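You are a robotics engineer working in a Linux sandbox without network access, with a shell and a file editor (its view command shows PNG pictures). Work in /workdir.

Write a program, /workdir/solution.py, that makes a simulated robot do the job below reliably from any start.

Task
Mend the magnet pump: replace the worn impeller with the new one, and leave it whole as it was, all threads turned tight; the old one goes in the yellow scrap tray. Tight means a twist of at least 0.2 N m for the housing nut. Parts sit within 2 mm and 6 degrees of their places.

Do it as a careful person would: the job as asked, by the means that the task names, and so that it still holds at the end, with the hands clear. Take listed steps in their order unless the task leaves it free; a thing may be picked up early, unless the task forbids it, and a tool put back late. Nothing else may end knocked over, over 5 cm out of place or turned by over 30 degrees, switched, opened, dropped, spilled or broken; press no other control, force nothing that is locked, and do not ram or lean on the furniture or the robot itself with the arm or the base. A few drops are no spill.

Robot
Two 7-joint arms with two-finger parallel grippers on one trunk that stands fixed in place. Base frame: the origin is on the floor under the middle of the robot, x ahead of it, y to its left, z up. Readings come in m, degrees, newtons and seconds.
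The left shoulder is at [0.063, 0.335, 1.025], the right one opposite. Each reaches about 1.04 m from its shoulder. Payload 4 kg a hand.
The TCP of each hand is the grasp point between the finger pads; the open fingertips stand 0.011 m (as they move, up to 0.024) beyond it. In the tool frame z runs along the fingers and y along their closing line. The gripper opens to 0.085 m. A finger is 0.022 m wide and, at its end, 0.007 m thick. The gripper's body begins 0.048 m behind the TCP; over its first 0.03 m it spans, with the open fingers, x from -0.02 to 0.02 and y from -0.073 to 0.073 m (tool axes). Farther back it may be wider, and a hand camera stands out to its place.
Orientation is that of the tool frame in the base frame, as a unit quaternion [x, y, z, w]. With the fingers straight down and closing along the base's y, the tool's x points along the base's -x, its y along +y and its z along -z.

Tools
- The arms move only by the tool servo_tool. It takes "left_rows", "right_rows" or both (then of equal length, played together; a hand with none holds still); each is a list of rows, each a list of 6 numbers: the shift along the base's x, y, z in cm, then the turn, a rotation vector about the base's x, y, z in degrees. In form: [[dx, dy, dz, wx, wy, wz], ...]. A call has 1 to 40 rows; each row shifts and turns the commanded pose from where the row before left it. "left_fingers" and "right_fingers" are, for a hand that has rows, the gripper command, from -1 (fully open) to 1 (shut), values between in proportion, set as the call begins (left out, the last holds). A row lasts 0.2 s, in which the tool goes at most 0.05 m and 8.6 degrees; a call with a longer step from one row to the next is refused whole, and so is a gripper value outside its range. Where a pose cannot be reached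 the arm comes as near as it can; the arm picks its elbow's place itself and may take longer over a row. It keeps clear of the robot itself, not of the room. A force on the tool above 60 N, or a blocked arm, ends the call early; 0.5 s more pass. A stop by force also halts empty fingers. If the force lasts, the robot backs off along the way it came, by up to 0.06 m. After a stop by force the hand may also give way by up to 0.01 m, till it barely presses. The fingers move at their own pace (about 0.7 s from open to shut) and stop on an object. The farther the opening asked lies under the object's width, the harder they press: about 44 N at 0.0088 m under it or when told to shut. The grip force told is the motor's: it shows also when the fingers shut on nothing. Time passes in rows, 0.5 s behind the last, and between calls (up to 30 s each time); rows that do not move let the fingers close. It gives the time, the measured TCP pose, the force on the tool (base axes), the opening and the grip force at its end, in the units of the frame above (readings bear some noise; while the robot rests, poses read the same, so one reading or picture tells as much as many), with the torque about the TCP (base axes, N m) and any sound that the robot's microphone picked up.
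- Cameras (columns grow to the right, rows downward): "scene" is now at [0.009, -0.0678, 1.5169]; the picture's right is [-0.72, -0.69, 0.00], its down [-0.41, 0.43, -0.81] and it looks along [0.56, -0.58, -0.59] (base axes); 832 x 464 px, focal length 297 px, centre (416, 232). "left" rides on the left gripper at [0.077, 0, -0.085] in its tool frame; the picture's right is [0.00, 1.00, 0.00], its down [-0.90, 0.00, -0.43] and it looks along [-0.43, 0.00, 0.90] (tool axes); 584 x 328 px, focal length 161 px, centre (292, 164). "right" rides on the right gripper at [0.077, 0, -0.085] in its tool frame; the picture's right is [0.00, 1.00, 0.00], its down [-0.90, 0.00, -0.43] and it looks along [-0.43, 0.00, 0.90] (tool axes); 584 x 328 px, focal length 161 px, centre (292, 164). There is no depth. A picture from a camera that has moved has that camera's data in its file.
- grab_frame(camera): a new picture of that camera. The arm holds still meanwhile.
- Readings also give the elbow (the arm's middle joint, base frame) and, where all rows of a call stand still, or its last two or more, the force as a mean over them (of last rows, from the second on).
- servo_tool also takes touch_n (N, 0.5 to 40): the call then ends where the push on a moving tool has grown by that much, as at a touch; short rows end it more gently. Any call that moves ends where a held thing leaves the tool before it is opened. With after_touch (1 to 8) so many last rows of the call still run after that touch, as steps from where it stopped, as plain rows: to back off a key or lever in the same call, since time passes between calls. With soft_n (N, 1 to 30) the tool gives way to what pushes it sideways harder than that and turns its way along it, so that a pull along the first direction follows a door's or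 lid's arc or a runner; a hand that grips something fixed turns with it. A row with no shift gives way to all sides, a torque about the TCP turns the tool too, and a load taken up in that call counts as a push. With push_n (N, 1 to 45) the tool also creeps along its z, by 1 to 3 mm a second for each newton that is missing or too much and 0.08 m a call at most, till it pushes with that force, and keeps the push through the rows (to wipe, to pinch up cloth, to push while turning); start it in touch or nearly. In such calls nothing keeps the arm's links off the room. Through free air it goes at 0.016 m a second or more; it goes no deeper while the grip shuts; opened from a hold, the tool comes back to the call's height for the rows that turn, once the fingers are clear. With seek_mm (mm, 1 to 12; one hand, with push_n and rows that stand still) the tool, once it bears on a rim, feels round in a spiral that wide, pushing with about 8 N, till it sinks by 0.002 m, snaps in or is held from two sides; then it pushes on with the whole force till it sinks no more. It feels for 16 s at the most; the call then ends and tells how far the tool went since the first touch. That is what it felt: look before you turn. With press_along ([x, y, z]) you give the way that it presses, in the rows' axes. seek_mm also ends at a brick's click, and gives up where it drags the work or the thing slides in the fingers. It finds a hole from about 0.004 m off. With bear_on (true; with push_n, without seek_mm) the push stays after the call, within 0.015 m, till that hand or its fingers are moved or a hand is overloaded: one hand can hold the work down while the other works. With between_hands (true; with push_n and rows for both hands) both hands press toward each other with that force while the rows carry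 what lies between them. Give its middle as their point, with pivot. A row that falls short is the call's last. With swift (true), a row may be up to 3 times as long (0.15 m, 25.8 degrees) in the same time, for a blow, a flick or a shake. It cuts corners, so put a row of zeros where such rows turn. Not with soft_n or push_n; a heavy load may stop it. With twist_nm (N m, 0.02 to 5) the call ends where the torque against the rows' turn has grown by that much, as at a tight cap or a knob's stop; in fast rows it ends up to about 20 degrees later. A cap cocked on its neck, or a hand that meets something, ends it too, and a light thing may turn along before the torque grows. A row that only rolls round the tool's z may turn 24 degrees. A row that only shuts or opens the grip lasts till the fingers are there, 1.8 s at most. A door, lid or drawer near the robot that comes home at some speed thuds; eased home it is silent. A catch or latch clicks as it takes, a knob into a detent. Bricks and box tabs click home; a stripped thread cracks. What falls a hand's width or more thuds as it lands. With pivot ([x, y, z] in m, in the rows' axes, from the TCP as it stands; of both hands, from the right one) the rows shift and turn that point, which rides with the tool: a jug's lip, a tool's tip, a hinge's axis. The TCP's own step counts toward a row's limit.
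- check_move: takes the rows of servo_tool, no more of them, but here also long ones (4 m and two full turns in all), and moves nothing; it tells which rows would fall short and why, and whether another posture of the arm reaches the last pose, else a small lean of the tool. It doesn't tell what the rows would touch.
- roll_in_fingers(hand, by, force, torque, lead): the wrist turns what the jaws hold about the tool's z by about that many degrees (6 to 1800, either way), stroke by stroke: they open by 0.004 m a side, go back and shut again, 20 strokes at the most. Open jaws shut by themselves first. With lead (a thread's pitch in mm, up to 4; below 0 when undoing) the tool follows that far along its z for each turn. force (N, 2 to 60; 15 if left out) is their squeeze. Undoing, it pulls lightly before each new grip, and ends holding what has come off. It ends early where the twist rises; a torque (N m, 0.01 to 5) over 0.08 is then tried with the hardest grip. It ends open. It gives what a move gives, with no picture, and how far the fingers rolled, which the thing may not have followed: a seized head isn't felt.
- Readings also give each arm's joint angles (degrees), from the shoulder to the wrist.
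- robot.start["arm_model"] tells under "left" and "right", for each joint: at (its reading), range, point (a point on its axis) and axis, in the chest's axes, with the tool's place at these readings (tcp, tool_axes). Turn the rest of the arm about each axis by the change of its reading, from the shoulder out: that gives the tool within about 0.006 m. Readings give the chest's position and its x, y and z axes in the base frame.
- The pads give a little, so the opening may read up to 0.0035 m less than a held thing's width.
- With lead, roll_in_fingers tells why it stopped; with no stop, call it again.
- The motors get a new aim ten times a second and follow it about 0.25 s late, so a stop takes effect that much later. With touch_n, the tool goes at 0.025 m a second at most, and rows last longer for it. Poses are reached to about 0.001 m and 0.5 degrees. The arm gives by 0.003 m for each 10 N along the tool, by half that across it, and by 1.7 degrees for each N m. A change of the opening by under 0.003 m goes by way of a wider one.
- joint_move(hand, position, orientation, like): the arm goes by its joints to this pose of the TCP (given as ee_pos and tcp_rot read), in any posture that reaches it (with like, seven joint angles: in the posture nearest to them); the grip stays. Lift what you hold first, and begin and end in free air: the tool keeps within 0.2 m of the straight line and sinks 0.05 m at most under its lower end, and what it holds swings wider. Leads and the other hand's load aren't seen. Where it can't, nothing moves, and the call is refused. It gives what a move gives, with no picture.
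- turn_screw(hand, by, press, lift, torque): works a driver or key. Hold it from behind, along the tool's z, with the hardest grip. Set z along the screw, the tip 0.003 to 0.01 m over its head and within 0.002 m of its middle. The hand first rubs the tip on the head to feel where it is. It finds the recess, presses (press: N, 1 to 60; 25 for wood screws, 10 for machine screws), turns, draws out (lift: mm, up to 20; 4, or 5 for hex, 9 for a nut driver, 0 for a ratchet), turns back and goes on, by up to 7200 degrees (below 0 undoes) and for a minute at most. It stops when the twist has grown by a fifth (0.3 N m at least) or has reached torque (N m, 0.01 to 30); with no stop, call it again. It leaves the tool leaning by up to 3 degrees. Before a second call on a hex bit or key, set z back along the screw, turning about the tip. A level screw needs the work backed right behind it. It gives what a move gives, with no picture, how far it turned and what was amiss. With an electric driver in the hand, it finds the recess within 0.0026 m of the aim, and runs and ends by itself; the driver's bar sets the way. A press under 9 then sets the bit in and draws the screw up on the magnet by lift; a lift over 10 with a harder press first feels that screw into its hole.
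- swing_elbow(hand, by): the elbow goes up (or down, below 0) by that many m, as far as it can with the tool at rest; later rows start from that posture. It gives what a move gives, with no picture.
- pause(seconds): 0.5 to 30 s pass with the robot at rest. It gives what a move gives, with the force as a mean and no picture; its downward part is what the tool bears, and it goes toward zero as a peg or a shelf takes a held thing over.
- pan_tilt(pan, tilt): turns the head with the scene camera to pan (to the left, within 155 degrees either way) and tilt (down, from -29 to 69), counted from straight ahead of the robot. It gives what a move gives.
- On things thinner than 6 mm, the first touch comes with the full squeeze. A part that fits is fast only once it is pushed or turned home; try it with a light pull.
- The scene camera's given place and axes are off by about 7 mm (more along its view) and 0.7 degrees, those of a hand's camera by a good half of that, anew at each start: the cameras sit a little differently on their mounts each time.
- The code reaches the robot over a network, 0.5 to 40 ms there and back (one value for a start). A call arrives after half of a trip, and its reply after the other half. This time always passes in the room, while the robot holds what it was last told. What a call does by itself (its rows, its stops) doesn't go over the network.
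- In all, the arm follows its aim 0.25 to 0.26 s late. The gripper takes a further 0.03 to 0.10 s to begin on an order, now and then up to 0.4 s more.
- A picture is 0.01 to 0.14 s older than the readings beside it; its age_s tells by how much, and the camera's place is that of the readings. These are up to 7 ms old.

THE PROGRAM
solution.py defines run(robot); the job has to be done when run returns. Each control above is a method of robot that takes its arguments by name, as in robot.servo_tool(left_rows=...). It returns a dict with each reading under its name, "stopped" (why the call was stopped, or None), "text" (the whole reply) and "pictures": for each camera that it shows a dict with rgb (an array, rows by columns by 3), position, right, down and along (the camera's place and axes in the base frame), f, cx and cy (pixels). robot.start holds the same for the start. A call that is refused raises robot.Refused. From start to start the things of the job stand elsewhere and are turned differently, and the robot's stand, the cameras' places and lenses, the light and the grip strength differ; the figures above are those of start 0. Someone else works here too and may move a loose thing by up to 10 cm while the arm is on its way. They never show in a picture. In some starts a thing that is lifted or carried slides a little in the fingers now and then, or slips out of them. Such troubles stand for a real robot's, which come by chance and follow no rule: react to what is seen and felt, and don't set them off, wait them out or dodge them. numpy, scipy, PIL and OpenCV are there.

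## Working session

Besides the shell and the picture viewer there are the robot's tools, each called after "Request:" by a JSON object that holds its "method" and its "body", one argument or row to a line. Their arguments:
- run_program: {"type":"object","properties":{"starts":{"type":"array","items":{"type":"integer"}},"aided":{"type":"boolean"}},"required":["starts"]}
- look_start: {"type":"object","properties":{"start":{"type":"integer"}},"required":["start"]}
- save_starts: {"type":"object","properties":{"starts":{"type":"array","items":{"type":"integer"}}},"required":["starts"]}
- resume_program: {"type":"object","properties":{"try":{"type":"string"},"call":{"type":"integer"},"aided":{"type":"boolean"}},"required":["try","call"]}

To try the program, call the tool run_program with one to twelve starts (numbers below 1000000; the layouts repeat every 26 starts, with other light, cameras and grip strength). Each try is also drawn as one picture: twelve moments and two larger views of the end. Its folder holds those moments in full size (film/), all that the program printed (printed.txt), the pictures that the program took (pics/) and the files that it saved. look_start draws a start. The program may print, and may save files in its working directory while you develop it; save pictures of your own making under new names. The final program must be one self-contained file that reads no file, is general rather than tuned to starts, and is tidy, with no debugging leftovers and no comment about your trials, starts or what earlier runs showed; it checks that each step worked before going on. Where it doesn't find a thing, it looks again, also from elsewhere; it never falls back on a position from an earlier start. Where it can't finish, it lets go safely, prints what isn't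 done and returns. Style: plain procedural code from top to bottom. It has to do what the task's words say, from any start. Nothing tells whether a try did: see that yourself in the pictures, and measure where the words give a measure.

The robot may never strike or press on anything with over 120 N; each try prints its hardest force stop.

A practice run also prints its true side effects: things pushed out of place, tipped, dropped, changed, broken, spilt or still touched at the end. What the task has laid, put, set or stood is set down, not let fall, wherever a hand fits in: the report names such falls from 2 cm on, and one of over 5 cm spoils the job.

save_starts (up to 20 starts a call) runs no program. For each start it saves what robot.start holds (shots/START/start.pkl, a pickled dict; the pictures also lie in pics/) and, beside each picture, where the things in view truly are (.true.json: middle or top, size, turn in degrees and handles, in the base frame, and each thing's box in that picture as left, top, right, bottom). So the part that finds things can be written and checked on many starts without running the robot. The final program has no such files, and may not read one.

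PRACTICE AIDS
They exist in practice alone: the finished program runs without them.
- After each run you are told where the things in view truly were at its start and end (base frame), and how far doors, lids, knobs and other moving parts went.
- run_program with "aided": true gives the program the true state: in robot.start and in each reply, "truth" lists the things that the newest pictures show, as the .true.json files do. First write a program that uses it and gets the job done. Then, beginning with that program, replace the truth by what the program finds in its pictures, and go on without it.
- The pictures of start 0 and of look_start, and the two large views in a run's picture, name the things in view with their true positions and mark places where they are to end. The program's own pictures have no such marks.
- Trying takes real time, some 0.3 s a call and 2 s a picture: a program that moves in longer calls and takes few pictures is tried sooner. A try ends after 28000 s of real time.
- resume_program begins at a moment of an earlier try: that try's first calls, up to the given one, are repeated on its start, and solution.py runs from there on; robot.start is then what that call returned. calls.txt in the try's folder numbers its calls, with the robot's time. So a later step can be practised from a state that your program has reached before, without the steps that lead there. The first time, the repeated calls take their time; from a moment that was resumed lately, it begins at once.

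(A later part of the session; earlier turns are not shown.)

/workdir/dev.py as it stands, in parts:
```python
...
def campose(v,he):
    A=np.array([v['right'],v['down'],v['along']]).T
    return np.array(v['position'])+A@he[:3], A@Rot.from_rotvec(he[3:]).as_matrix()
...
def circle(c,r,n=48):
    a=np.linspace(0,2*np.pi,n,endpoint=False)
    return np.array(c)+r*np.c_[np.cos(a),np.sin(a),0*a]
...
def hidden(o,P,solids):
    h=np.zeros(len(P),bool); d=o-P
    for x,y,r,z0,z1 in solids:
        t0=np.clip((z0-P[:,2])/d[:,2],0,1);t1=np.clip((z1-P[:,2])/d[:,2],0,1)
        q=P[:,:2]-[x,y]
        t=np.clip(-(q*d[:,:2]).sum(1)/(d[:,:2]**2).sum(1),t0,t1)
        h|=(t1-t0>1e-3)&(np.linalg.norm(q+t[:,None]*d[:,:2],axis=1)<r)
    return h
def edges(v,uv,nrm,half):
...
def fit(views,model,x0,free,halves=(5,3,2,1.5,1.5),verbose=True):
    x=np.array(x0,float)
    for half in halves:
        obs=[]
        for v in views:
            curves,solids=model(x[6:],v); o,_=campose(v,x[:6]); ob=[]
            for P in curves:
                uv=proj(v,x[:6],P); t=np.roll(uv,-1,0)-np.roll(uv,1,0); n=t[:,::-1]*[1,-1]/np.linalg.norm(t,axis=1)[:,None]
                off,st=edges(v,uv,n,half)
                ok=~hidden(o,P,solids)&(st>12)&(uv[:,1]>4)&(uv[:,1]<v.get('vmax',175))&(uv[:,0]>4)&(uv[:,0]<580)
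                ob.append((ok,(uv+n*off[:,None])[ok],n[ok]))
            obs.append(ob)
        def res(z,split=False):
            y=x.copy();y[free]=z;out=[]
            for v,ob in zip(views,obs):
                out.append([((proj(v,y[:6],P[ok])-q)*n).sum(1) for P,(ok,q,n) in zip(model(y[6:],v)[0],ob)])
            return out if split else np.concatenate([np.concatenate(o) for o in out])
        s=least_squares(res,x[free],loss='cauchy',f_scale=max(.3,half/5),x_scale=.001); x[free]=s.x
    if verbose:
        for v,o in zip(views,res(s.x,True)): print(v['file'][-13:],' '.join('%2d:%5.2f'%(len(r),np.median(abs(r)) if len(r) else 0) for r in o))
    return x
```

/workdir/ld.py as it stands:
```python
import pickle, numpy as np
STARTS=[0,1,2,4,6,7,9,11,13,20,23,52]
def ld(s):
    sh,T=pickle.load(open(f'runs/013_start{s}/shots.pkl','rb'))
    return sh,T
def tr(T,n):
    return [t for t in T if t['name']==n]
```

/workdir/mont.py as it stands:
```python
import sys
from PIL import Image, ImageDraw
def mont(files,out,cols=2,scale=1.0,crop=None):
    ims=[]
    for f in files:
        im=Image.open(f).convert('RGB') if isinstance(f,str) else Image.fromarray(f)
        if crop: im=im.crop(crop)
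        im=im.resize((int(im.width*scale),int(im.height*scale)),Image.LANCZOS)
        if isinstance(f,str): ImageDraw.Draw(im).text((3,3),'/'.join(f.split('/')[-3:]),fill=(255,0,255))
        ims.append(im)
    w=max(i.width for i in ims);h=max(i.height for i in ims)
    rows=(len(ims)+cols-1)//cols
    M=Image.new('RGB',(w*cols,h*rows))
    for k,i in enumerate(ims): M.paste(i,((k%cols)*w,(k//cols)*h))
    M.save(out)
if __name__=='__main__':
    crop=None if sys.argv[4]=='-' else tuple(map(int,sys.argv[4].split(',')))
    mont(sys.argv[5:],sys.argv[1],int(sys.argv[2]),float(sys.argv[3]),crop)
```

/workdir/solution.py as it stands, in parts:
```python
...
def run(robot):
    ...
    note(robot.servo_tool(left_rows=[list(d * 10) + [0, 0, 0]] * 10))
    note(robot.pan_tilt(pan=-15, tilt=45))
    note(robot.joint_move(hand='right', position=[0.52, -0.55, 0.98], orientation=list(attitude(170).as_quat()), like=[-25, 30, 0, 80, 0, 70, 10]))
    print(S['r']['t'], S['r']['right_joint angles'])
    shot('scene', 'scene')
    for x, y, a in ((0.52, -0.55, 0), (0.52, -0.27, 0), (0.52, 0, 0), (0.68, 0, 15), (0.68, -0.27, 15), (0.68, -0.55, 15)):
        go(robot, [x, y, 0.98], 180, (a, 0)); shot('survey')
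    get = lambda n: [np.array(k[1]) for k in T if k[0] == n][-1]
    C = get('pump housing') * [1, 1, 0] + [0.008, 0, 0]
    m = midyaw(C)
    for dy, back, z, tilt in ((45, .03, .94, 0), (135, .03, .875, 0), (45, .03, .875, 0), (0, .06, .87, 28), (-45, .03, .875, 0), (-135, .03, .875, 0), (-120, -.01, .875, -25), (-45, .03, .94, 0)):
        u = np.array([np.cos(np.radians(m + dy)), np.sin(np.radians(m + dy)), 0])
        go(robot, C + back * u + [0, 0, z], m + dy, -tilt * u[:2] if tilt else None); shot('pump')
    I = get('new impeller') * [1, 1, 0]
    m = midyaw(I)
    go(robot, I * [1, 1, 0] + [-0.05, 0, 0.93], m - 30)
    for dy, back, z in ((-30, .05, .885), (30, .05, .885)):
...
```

View /workdir/pics/a.png

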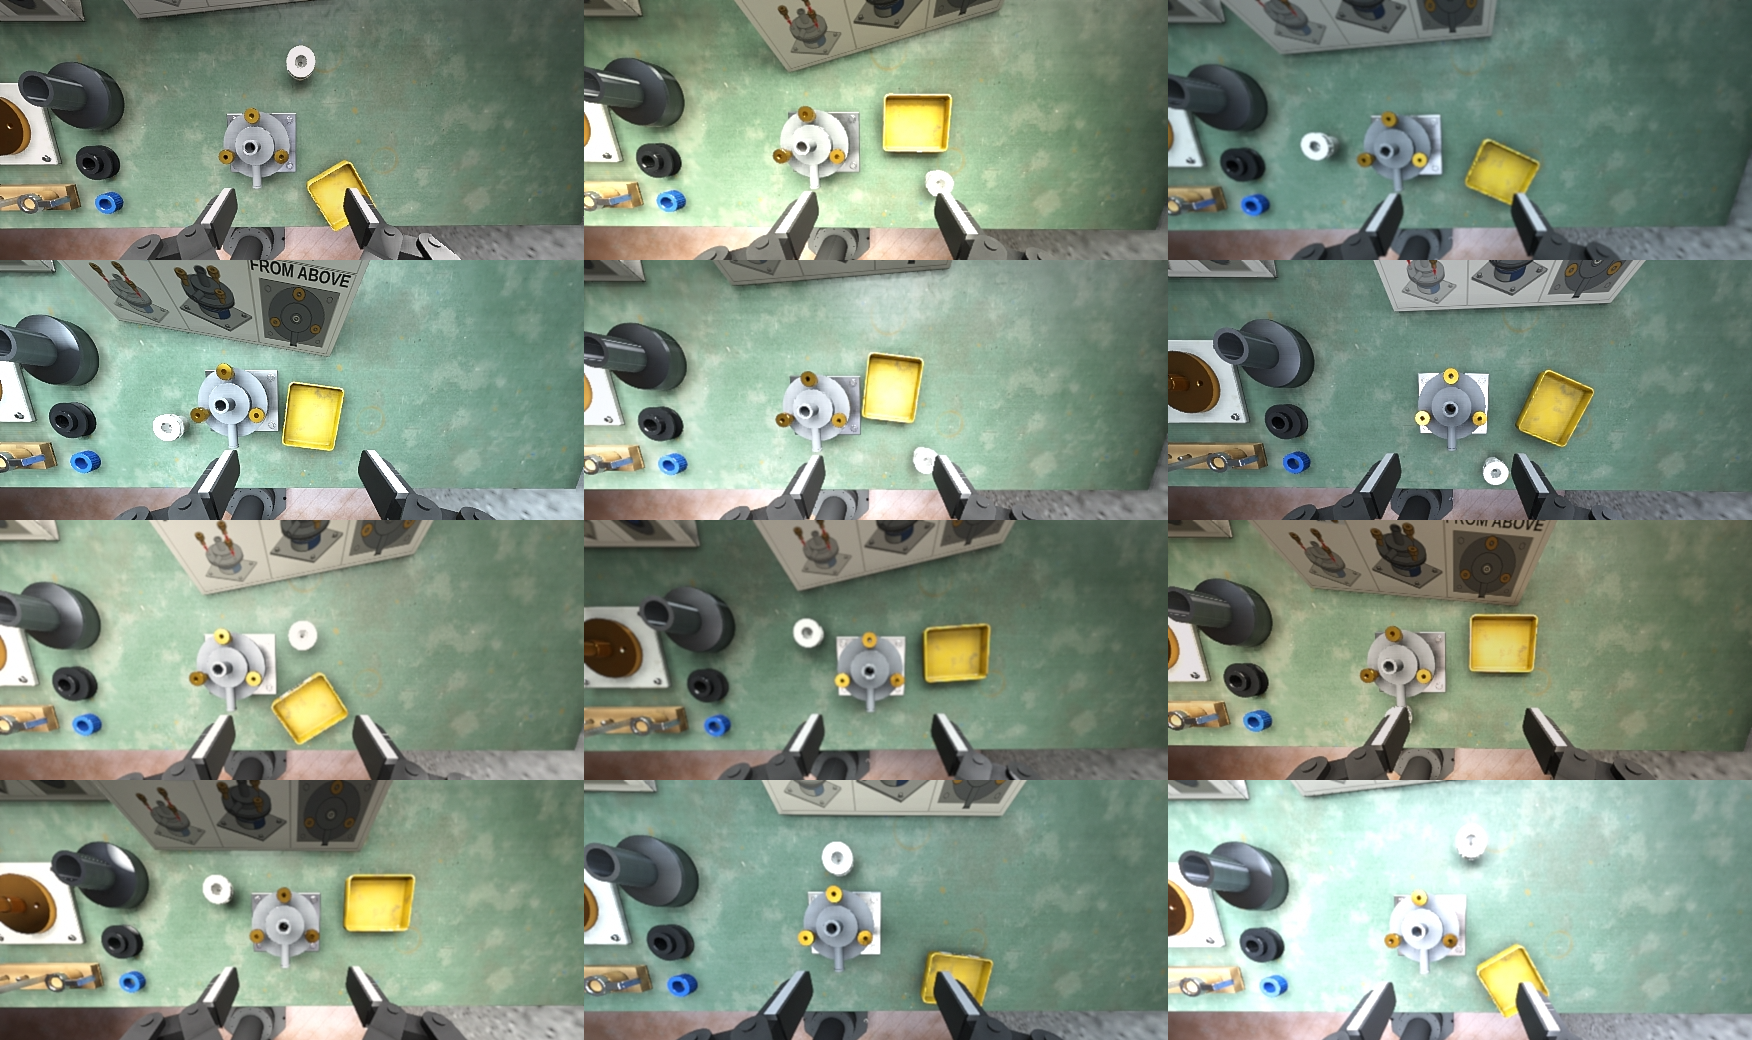

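```bash
cd /workdir && cat > m2.py <<'E'
import sys,time
from ld import *
import dev
from dev import *
from mont import mont
def proj2(v,he,P):
    o,A=campose(v,he[:6]); d=(P-o)@A
    u=d[...,:2]/d[...,2:]
    u=u*(1+he[6]+he[7]*(u**2).sum(-1,keepdims=True))
    return u*v['f']+[v['cx']-.5+he[8]*100,v['cy']-.5+he[9]*100]
NH=10
def fit(views,model,x0,free,halves=(5,3,2,1.5,1.5),verbose=True):
    x=np.array(x0,float)
    for half in halves:
        obs=[]
        for v in views:
            curves,solids=model(x[NH:],v); o,_=campose(v,x[:6]); ob=[]
            for P in curves:
                uv=proj2(v,x,P); t=np.roll(uv,-1,0)-np.roll(uv,1,0); n=t[:,::-1]*[1,-1]/np.linalg.norm(t,axis=1)[:,None]
                off,st=edges(v,uv,n,half)
                ok=~hidden(o,P,solids)&(st>12)&(uv[:,1]>4)&(uv[:,1]<v.get('vmax',180))&(uv[:,0]>4)&(uv[:,0]<580)
                ob.append((ok,(uv+n*off[:,None]),n))
            obs.append([np.concatenate(a) for a in zip(*ob)]+[np.concatenate([[i]*len(P) for i,P in enumerate(curves)])])
        def res(z,split=False):
            y=x.copy();y[free]=z;out=[]
            P=np.concatenate(model(y[NH:],None)[0])
            for v,(ok,q,n,k) in zip(views,obs):
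                out.append(((proj2(v,y,P[ok])-q[ok])*n[ok]).sum(1))
            return out if split else np.concatenate(out)
        s=least_squares(res,x[free],loss='cauchy',f_scale=max(.3,half/5),x_scale=.001,max_nfev=15); x[free]=s.x
    if verbose:
        for v,o,ob in zip(views,res(s.x,True),obs):
            k=ob[3][ob[0]]
            print(' '.join('%2d:%5.2f'%((k==i).sum(),np.median(abs(o[k==i])) if (k==i).any() else 0) for i in range(ob[3].max()+1)))
    return x,np.median(abs(s.fun))
names='x y z yaw rn rh rf rv ri rb zf zv zi R a'.split()
def model(g,v):
    x,y,zn,yaw,rn,rh,rf,rv,ri,rb,zf,zv,zi,R,a=g
    zf,zv,zi=zf+zn,zv+zn,zi+zn
    N=[(x+R*np.cos(t+yaw),y+R*np.sin(t+yaw)) for t in (0,a,-a)]
    cs=[circle((x,y,zf),rf,96),circle((x,y,zv),rv),circle((x,y,zi),ri,32),circle((x,y,zi),rb,32)]
    for n in N: cs+=[circle((*n,zn),rn,32),circle((*n,zn),rh,16)]
    sol=[(x,y,rv+.001,zf,zv-.0005),(x,y,ri+.001,zv,zi-.0005)]+[(*n,rn+.001,zn-.009,zn-.0005) for n in N]+[(*n,.007,zf,zn-.001) for n in N]
    return cs,sol
def start(s):
    sh,T=ld(s); c=np.array(tr(T,'pump housing')[0]['centre'])+[.008,0,0]
    return sh,np.r_[np.zeros(NH),c[0],c[1],.82,0,.0122,.0038,.061,.034,.012,.008,-.029,-.012,.021,.05,np.radians(110)]
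if __name__=='__main__':
  np.set_printoptions(precision=2)
  for s in STARTS:
    sh,x0=start(s); V=sh[7:15]
    t=time.time()
    x,_=fit(V,model,x0,list(range(6)),(7,5,4),False)
    x,r=fit(V,model,x,list(range(6))+list(range(NH,NH+10)),(3,2,1.5),False)
    print(s,'%.2f'%r,x[:6]*1000,(x-x0)[NH:NH+10]*1000,'%.1f'%(time.time()-t))
    x,r=fit(V,model,x,list(range(8))+list(range(NH,NH+13)),(2,1.5),False)
    print('   %.2f'%r,x[:8]*1000,(x-x0)[NH:NH+13]*1000)
E
python3 m2.py
```

```text
0 0.23 [ 0.93  2.27 -7.63  4.33  3.58  1.69] [ 0.07  0.73 -0.3   0.46 -0.24  0.02 -0.23 -0.28 -0.03  0.23] 0.6
   0.23 [ 0.96  2.19 -7.62  3.99  3.33  2.27  0.48  0.14] [ 0.07  0.73 -0.4  -0.32 -0.24  0.01 -0.32 -0.3  -0.04  0.23  0.3   0.07 -0.01]
1 0.26 [-0.15  0.56  2.2  -3.02 -3.18 -3.11] [ 0.69  0.07  0.06  0.13 -0.19  0.16  0.1  -0.04  0.14 -0.05] 0.5
   0.25 [ -0.16   0.48   1.85  -2.98  -3.11  -3.12   7.56 -12.1 ] [ 0.67  0.06 -0.25  0.18 -0.19  0.15 -0.06 -0.18  0.09 -0.11  0.3   0.32  0.02]
2 0.24 [ 1.45 -1.72 -6.74  1.67  5.27  3.96] [ 0.7   0.26 -0.5  -2.12 -0.25 -0.43 -0.15  0.01  0.07 -0.33] 0.5
   0.22 [  1.44  -2.2   -5.38  -1.01   5.27   4.47  -4.67 -19.84] [ 0.69  0.26 -0.77 -2.42 -0.22 -0.45 -0.21 -0.03  0.04 -0.36  0.74  0.28  0.22]
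4 0.24 [-5.26  2.41  5.69 -3.7   0.8  -2.97] [-0.47  0.34  0.24  0.53 -0.28  0.21 -0.12 -0.21  0.01  0.09] 0.6
   0.23 [-5.27  1.99  6.35 -6.15  0.92 -3.17 -3.29 -7.1 ] [-0.49  0.33  0.31  0.88 -0.29  0.23 -0.13 -0.22 -0.    0.04  0.11 -0.08 -0.55]
6 0.24 [-3.69 -3.44 -6.76 -0.05  8.62 -5.06] [ 0.53 -0.57 -0.25  5.57 -0.24 -0.22 -0.05 -0.11  0.06 -0.  ] 0.5
   0.23 [-3.73 -3.71 -6.04 -1.35  8.97 -5.6  -2.05 -7.85] [ 0.52 -0.57 -0.56  5.85 -0.22 -0.25 -0.13 -0.19  0.05 -0.02  0.59  0.43  0.13]
7 0.20 [ 2.93 -0.83 -3.27  1.34 -1.3  -2.07] [-0.48  0.4   0.07  0.79 -0.48  0.13 -0.14 -0.2  -0.07  0.23] 0.5
   0.19 [  2.92  -1.2   -2.01  -0.9   -1.33  -1.38  -6.46 -11.71] [-0.48  0.4   0.04  0.15 -0.47  0.13 -0.13 -0.23 -0.09  0.22  0.31  0.1  -0.1 ]
9 0.22 [-0.65 -0.28  3.72  6.47 -4.27  1.6 ] [-0.64  0.49 -0.2  -1.23 -0.44 -0.27 -0.04 -0.09 -0.01 -0.18] 0.5
   0.21 [ -0.59  -0.53   4.68   4.8   -4.76   1.82  -3.84 -17.39] [-0.64  0.5  -0.19 -1.64 -0.41 -0.27  0.04 -0.1  -0.03 -0.2   0.05 -0.13 -0.01]
11 0.25 [-1.52 -1.72 -8.47  6.64  0.95  1.25] [-0.27 -0.48 -0.18  4.11 -0.31 -0.43 -0.07 -0.    0.04 -0.34] 0.5
   0.24 [ -1.54  -2.25  -6.98   3.81   1.01   1.36  -5.37 -20.7 ] [-0.27 -0.48 -0.43  3.81 -0.28 -0.43 -0.13 -0.07  0.03 -0.35  0.7   0.32  0.05]
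13 0.24 [-3.84  3.88 -0.17  2.81 -7.62 -5.18] [-0.41 -0.16 -0.06  1.85 -0.21  0.04 -0.18 -0.18 -0.02  0.01] 0.5
   0.24 [-3.88  3.61  0.44  1.26 -7.22 -6.12 -3.83 -1.12] [-0.42 -0.16 -0.08  2.86 -0.21  0.04 -0.25 -0.16 -0.01  0.01  0.36 -0.11 -0.27]
20 0.25 [-0.24  3.1  -7.33  0.9  -0.87  3.7 ] [ 0.23 -0.39 -0.5   0.33 -0.26 -0.14 -0.02 -0.06 -0.03 -0.15] 0.5
   0.25 [-0.21  2.95 -6.74  0.16 -1.1   4.19 -4.36  5.42] [ 0.23 -0.39 -0.69 -0.08 -0.27 -0.16 -0.14 -0.03 -0.03 -0.15  0.56  0.04  0.26]
23 0.24 [ 1.19  2.75  6.75  3.46  5.02 -3.88] [ 0.27  0.62 -0.02 -0.28 -0.33 -0.25 -0.07 -0.09  0.08 -0.03] 0.5
   0.23 [  1.19   2.32   8.23   0.77   5.07  -3.84  -5.97 -18.8 ] [ 0.27  0.62 -0.21  0.01 -0.29 -0.23 -0.08 -0.17  0.04 -0.05  0.51  0.33  0.16]
52 0.24 [ 3.53 -5.02  6.42  0.71 -5.07 -2.16] [-0.83  0.57 -0.05  1.96 -0.42 -0.26  0.01 -0.06 -0.04 -0.2 ] 0.5
   0.23 [  3.5   -5.53   7.86  -2.31  -4.83  -2.47  -5.63 -22.93] [-0.84  0.57 -0.18  2.16 -0.39 -0.26 -0.   -0.11 -0.08 -0.24  0.41  0.08 -0.35]
```

```bash
cd /workdir && python3 -c "
from ld import *
from scipy.spatial.transform import Rotation as Rot
np.set_printoptions(precision=2,suppress=True,linewidth=200)
for s in STARTS:
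  sh,T=ld(s); D=[];Q=[]
  for v in sh[1:]:
    R=Rot.from_quat(v['rot']).as_matrix()
    A=np.array([v['right'],v['down'],v['along']]).T
    D.append(v['position']-np.array(v['tcp'])-R@[.077,0,-.085]); Q.append(Rot.from_matrix(R.T@A).as_rotvec(degrees=True))
  D=np.array(D)*1000
  print(s,D[:6].mean(0),D[:6].std(0),D[6:14].mean(0),D[6:14].std(0),np.mean(Q,0),np.std(Q,0))
"; cat runs/013_start0/pics/005*.json; ls runs/013_start0/pics | head -8
```

```text
0 [-0.33  0.67 -0.37] [0.21 0.1  0.18] [-0.28  0.72 -0.39] [0.16 0.23 0.11] [-19.96 -19.97  88.41] [0.07 0.05 0.05]
1 [ 0.41 -0.3  -0.39] [0.21 0.13 0.16] [ 0.58 -0.02 -0.29] [0.28 0.2  0.14] [-19.95 -20.02  88.34] [0.06 0.06 0.05]
2 [ 0.44  0.28 -0.47] [0.14 0.22 0.19] [ 0.4   0.25 -0.36] [0.22 0.21 0.13] [-19.97 -19.99  88.41] [0.06 0.05 0.05]
4 [-0.8  -0.03 -0.33] [0.15 0.13 0.05] [-0.75  0.09 -0.34] [0.13 0.22 0.2 ] [-19.91 -20.    88.43] [0.09 0.07 0.06]
6 [ 0.41 -0.52 -0.33] [0.12 0.16 0.16] [ 0.56 -0.54 -0.4 ] [0.19 0.21 0.2 ] [-20.03 -20.01  88.3 ] [0.05 0.08 0.04]
7 [-0.71  0.42 -0.29] [0.07 0.22 0.13] [-0.5   0.48 -0.28] [0.21 0.2  0.19] [-20.03 -19.98  88.31] [0.06 0.06 0.05]
9 [-0.64  0.41 -0.34] [0.18 0.11 0.16] [-0.54  0.47 -0.41] [0.22 0.2  0.12] [-19.99 -20.03  88.39] [0.06 0.06 0.04]
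11 [-0.27 -0.44 -0.56] [0.09 0.15 0.07] [-0.11 -0.5  -0.27] [0.15 0.28 0.11] [-20.01 -20.04  88.38] [0.08 0.07 0.05]
13 [-0.53 -0.47 -0.37] [0.26 0.15 0.15] [-0.43 -0.41 -0.29] [0.08 0.22 0.18] [-19.95 -20.05  88.35] [0.07 0.07 0.05]
20 [ 0.04 -0.55 -0.28] [0.25 0.07 0.19] [ 0.35 -0.51 -0.32] [0.2  0.18 0.19] [-20.04 -20.02  88.35] [0.07 0.1  0.04]
23 [-0.15  0.59 -0.29] [0.14 0.18 0.18] [-0.12  0.65 -0.32] [0.23 0.32 0.11] [-19.93 -19.94  88.34] [0.09 0.07 0.05]
52 [-0.81  0.22 -0.39] [0.11 0.18 0.24] [-0.82  0.25 -0.4 ] [0.2  0.25 0.13] [-19.96 -20.07  88.36] [0.09 0.09 0.05]
000_left.json
000_left.png
000_right.json
000_right.png
000_scene.json
000_scene.png
006_scene.json
006_scene.pngcat: 'runs/013_start0/pics/005*.json': No such file or directory
```

```bash
cd /workdir && for r in 009 010 011 012; do echo $r $(ls runs/${r}_start3/pics/*right.png | xargs -n1 basename | sed 's/_right.png//'); done; python3 mont.py pics/a.png 6 0.95 150,40,440,270 $(ls runs/010_start3/pics/*right.png | tail -24)
```

```text
009 000 003 005 008 010 013 015 017 020 062 072 111 120 157 166 169 171 175 177 179 181
010 192 199 204 207 210 226 234 239 241 243 245 247 249
011 249 259 287 334
012 188
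```

View /workdir/pics/a.png

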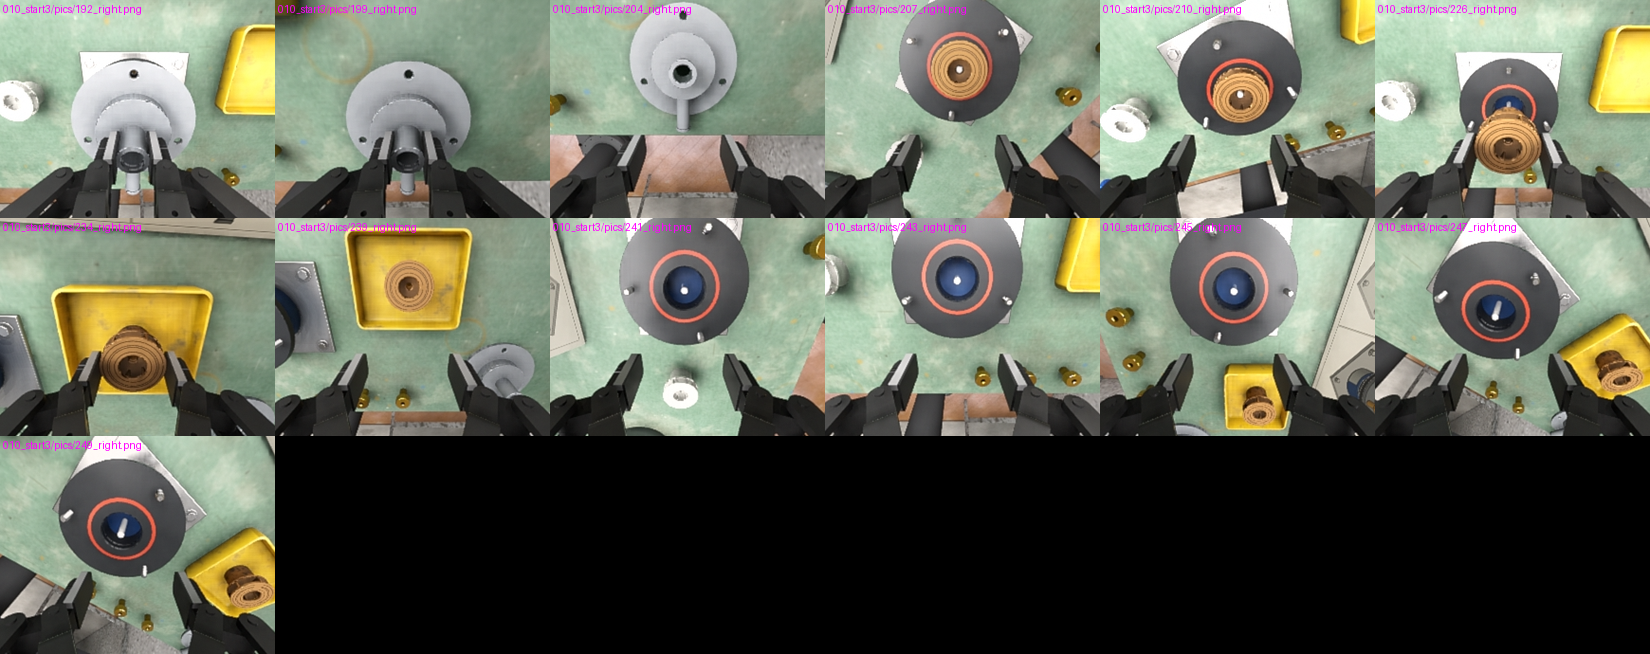

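```bash
cd /workdir && R=runs/009_start3/pics; python3 mont.py pics/a.png 4 3 222,120,362,240 $R/062_right.png $R/072_right.png $R/111_right.png $R/120_right.png $R/157_right.png $R/166_right.png runs/012_start3/pics/188_right.png runs/011_start3/pics/259_right.png runs/011_start3/pics/287_right.png runs/011_start3/pics/334_right.png; ls runs/012_start3/film runs/012_start3/pics; cat runs/012_start3/pics/188_right.json | head -c 600
```

```text
runs/012_start3/film:
00_385s.png
01_405s.png
02_405s.png
03_427s.png
04_450s.png
05_450s.png
06_474s.png
07_474s.png
08_501s.png
09_528s.png
10_528s.png
11_544s.png

runs/012_start3/pics:
188_right.json
188_right.png
{"position": [0.6714, -0.1328, 0.9543], "right": [0.9565, 0.2917, 0.002], "down": [0.2625, -0.8636, 0.4305], "along": [0.1273, -0.4114, -0.9025], "f": 161.4, "cx": 292.0, "cy": 164.0, "age_s": 0.047}
```

View /workdir/pics/a.png

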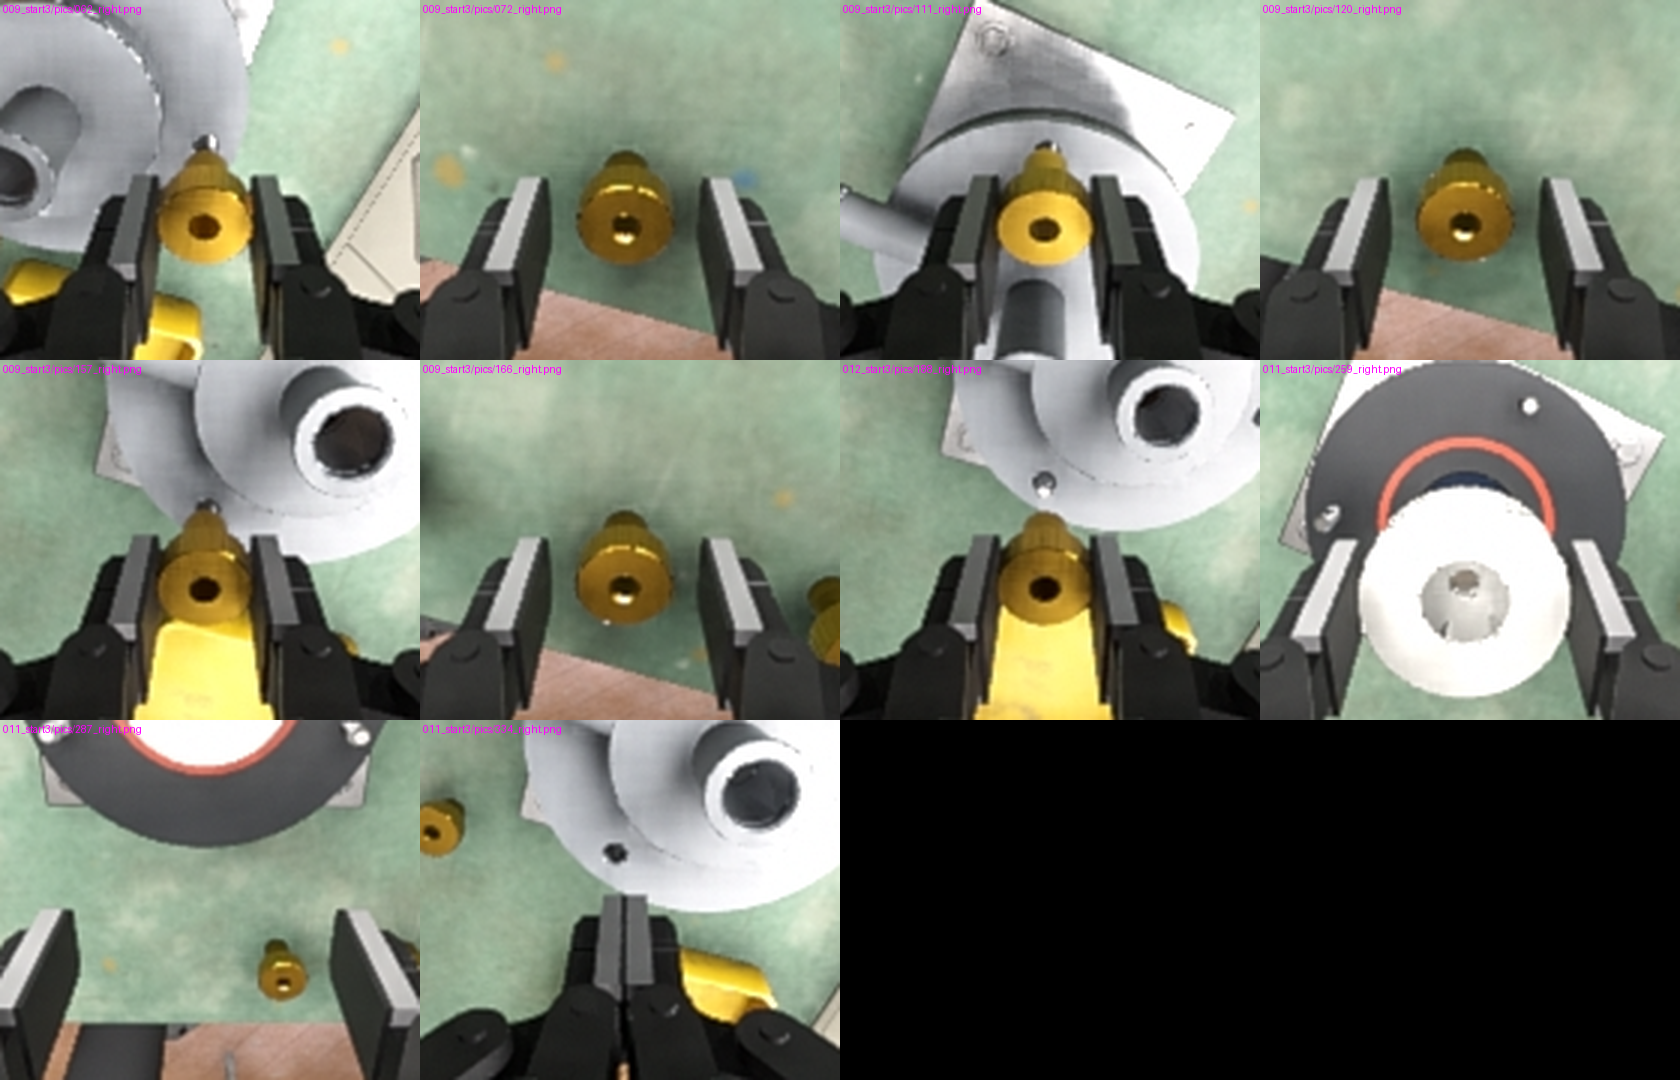

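```bash
cd /workdir && sed -n '/^def run/,$p' runs/012_start3/solution.py; grep -v '^   T' runs/012_start3/printed.txt | cut -c1-190 | head -70
```

```text
def run(robot):
    note(robot.start) if 'right_ee_pos' in robot.start else note(robot.pause(seconds=0.5))
    h = 'right'
    C = np.array([0.71, -0.16, 0.0])
    N = np.array([0.56, -0.271, 0])
    go(robot, N + [0, 0, 0.86], ori(280), tries=0)
    go(robot, N + [0, 0, 0.766], ori(280), touch_n=5)
    line('grip', grip(robot, 1))
    go(robot, N + [0, 0, 0.87], ori(280), tries=0)
    P = C + [0.05 * np.cos(np.radians(-110)), 0.05 * np.sin(np.radians(-110)), 0]
    R = ori(midyaw(P) + 96)
    go(robot, P + [0, 0, 0.87], R, tries=0)
    robot.grab_frame(camera=h)
    for dx, dy in ((0.001, 0), (0, 0.002), (0.003, 0), (0, 0)):
        go(robot, P + [dx, dy, 0.85], R, tol=0.0004)
        line('nut %s %s' % (dx, dy), go(robot, P + [dx, dy, 0.833], R, tries=0, touch_n=4, step=0.002))
        truth(robot, None, ('nut',), P)
        if dx or dy: go(robot, [*pose(h)[0][:2], 0.85], R, tries=0)
    line('press', shift(robot, 0, 0, -0.001))
    for k in range(16):
        r = note(robot.servo_tool(right_rows=Z * 2 + rollrows(-192), right_fingers=1 if k == 0 else fing(0.022), twist_nm=0.12))
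        if k < 3 or k > 9 or r['stopped']: line('in%d' % k, r); truth(robot, None, ('nut',), P)
        if r['stopped']: break
        if k < 2:
            line('pull', shift(robot, 0, 0, 0.002)); shift(robot, 0, 0, -0.002)
        rows = Z * 2 + rollrows(192)
        rows[1] = [0, 0, -0.053, 0, 0, 0]
        note(robot.servo_tool(right_rows=rows, right_fingers=fing(0.035)))
    grip(robot, fing(0.035))
    go(robot, P + [0, 0, 0.832], ori(midyaw(P) + 60))
    line('hard', grip(robot, 1))
    for k in range(14):
        r = note(robot.servo_tool(right_rows=rollrows(-4, 2) + Z * 3))
        line('tight', r); truth(robot, None, ('nut',), P)
grip t 396.9 p [0.56, -0.2713, 0.7658] yaw -79.8 F [-0.03, 0.13, 0.17] M [-0.03, 0.02, 0.0] w 0.0246 44.0 j7 50.2 
nut 0.001 0 t 404.9 p [0.6931, -0.2074, 0.8378] yaw -73.1 F [-0.3, -0.4, 0.4] M [0.01, -0.01, 0.04] w 0.0246 43.8 j7 72.2 : the force on the tool changed by as muc
go[ 0.693 -0.207  0.85 ] t 405.6 p [0.6969, -0.2053, 0.8589] yaw -73.2 F [-0.1, 0.4, 3.6] M [-0.03, 0.02, -0.02] w 0.0246 43.8 j7 73.2 
nut 0 0.002 t 410.6 p [0.693, -0.2052, 0.8411] yaw -73.2 F [-1.2, -0.2, 0.9] M [0.01, -0.01, -0.02] w 0.0246 43.9 j7 72.5 : the force on the tool changed by as muc
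nut 0.003 0 t 416.2 p [0.6955, -0.2075, 0.8412] yaw -73.2 F [0.4, 0.4, 1.4] M [-0.03, 0.01, 0.02] w 0.0246 43.9 j7 73.0 : the force on the tool changed by as muc
nut 0 0 t 421.9 p [0.6931, -0.2076, 0.8383] yaw -73.2 F [-0.9, -0.9, -1.4] M [-0.02, 0.05, 0.0] w 0.0246 43.3 j7 72.9 : the force on the tool changed by as muc
press t 423.1 p [0.6931, -0.2075, 0.8383] yaw -73.2 F [0.12, -2.22, 0.34] M [-0.04, 0.02, 0.04] w 0.0246 44.1 j7 72.8 
in0 t 426.6 p [0.6928, -0.2064, 0.8375] yaw 95.1 F [-0.3, -1.9, 0.5] M [0.11, 0.03, 0.01] w 0.024 44.1 j7 -70.0 
pull t 427.8 p [0.6928, -0.2064, 0.8375] yaw 95.1 F [0.69, -0.42, -4.07] M [-0.01, 0.0, 0.02] w 0.024 44.1 j7 -70.0 
in1 t 436.2 p [0.6924, -0.2062, 0.8365] yaw 94.6 F [-2.9, -2.3, -0.2] M [-0.01, 0.09, 0.0] w 0.0244 10.5 j7 -68.5 
pull t 437.4 p [0.6924, -0.2062, 0.8365] yaw 94.7 F [-2.09, -2.06, -2.74] M [0.0, 0.04, -0.02] w 0.0244 10.2 j7 -68.6 
in2 t 445.8 p [0.6926, -0.2075, 0.8345] yaw 94.8 F [-1.8, -2.4, 0.0] M [-0.03, -0.02, -0.01] w 0.025 10.6 j7 -68.0 
in10 t 509.5 p [0.6926, -0.2081, 0.8309] yaw 94.5 F [-3.5, -4.0, -0.7] M [-0.09, 0.05, 0.03] w 0.025 11.2 j7 -67.2 
in11 t 516.4 p [0.6937, -0.2071, 0.831] yaw -142.9 F [-0.1, 0.2, 0.7] M [-0.04, -0.03, -0.02] w 0.0245 11.9 j7 18.6 : the torque grew by the amount asked; th
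hard t 523.1 p [0.6926, -0.2072, 0.8314] yaw -109.1 F [1.2, -0.12, -0.08] M [0.01, -0.01, -0.02] w 0.0239 43.6 j7 48.0 
tight t 524.6 p [0.6926, -0.2072, 0.8314] yaw -112.8 F [0.25, -2.59, 0.45] M [-0.02, -0.01, 0.1] w 0.0239 43.5 j7 44.7 
tight t 526.2 p [0.6926, -0.2072, 0.8314] yaw -116.6 F [0.05, -2.74, 0.26] M [-0.03, 0.03, 0.09] w 0.0239 44.2 j7 41.2 
tight t 527.7 p [0.6926, -0.2072, 0.8314] yaw -120.8 F [0.33, -2.97, 0.2] M [0.03, -0.06, 0.15] w 0.0239 43.8 j7 37.5 
tight t 529.2 p [0.6926, -0.2071, 0.8314] yaw -124.5 F [0.39, -2.91, 0.31] M [-0.02, -0.06, 0.15] w 0.0239 43.8 j7 34.2 
tight t 530.8 p [0.6926, -0.2069, 0.8314] yaw -128.8 F [0.0, -1.3, 0.27] M [-0.04, -0.18, 0.2] w 0.0243 44.0 j7 30.2 
tight t 532.3 p [0.6927, -0.2069, 0.8314] yaw -132.4 F [0.91, -0.44, 0.02] M [0.06, 0.04, 0.23] w 0.0243 44.3 j7 27.0 
tight t 533.8 p [0.693, -0.2067, 0.8317] yaw -136.5 F [0.62, -0.42, 0.12] M [-0.02, 0.02, 0.33] w 0.0243 43.5 j7 23.4 
tight t 535.3 p [0.6929, -0.2068, 0.8316] yaw -140.5 F [-0.02, -0.57, 0.67] M [0.05, 0.02, 0.25] w 0.0243 43.5 j7 19.8 
tight t 536.8 p [0.6924, -0.2072, 0.8315] yaw -143.8 F [-1.17, -1.69, 0.38] M [0.06, 0.02, 0.61] w 0.025 43.8 j7 16.8 
tight t 538.4 p [0.6917, -0.2078, 0.8315] yaw -147.8 F [-3.52, -2.3, 0.8] M [0.02, 0.05, 0.53] w 0.025 43.8 j7 13.3 
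tight t 539.9 p [0.6918, -0.2075, 0.8319] yaw -152.5 F [-3.36, -2.08, 1.01] M [-0.06, -0.04, 0.28] w 0.025 44.2 j7 9.1 
tight t 541.4 p [0.6923, -0.2072, 0.8321] yaw -156.5 F [-1.81, -2.07, 1.84] M [-0.09, -0.09, 0.04] w 0.025 43.2 j7 5.4 
tight t 542.9 p [0.693, -0.207, 0.832] yaw -161.0 F [-1.02, -2.92, 3.0] M [0.09, 0.08, 0.18] w 0.025 44.0 j7 1.4 
tight t 544.5 p [0.6932, -0.207, 0.832] yaw -165.1 F [2.39, -0.81, 1.69] M [0.05, -0.02, 0.01] w 0.0246 43.9 j7 -2.2 
```

```bash
cd /workdir && python3 mont.py pics/a.png 2 1.0 - runs/012_start3/film/03_427s.png runs/013_start0/film/06*.png; python3 -c "
from PIL import Image; print(Image.open('pics/a.png').size)"
```

```text
(1280, 400)
```

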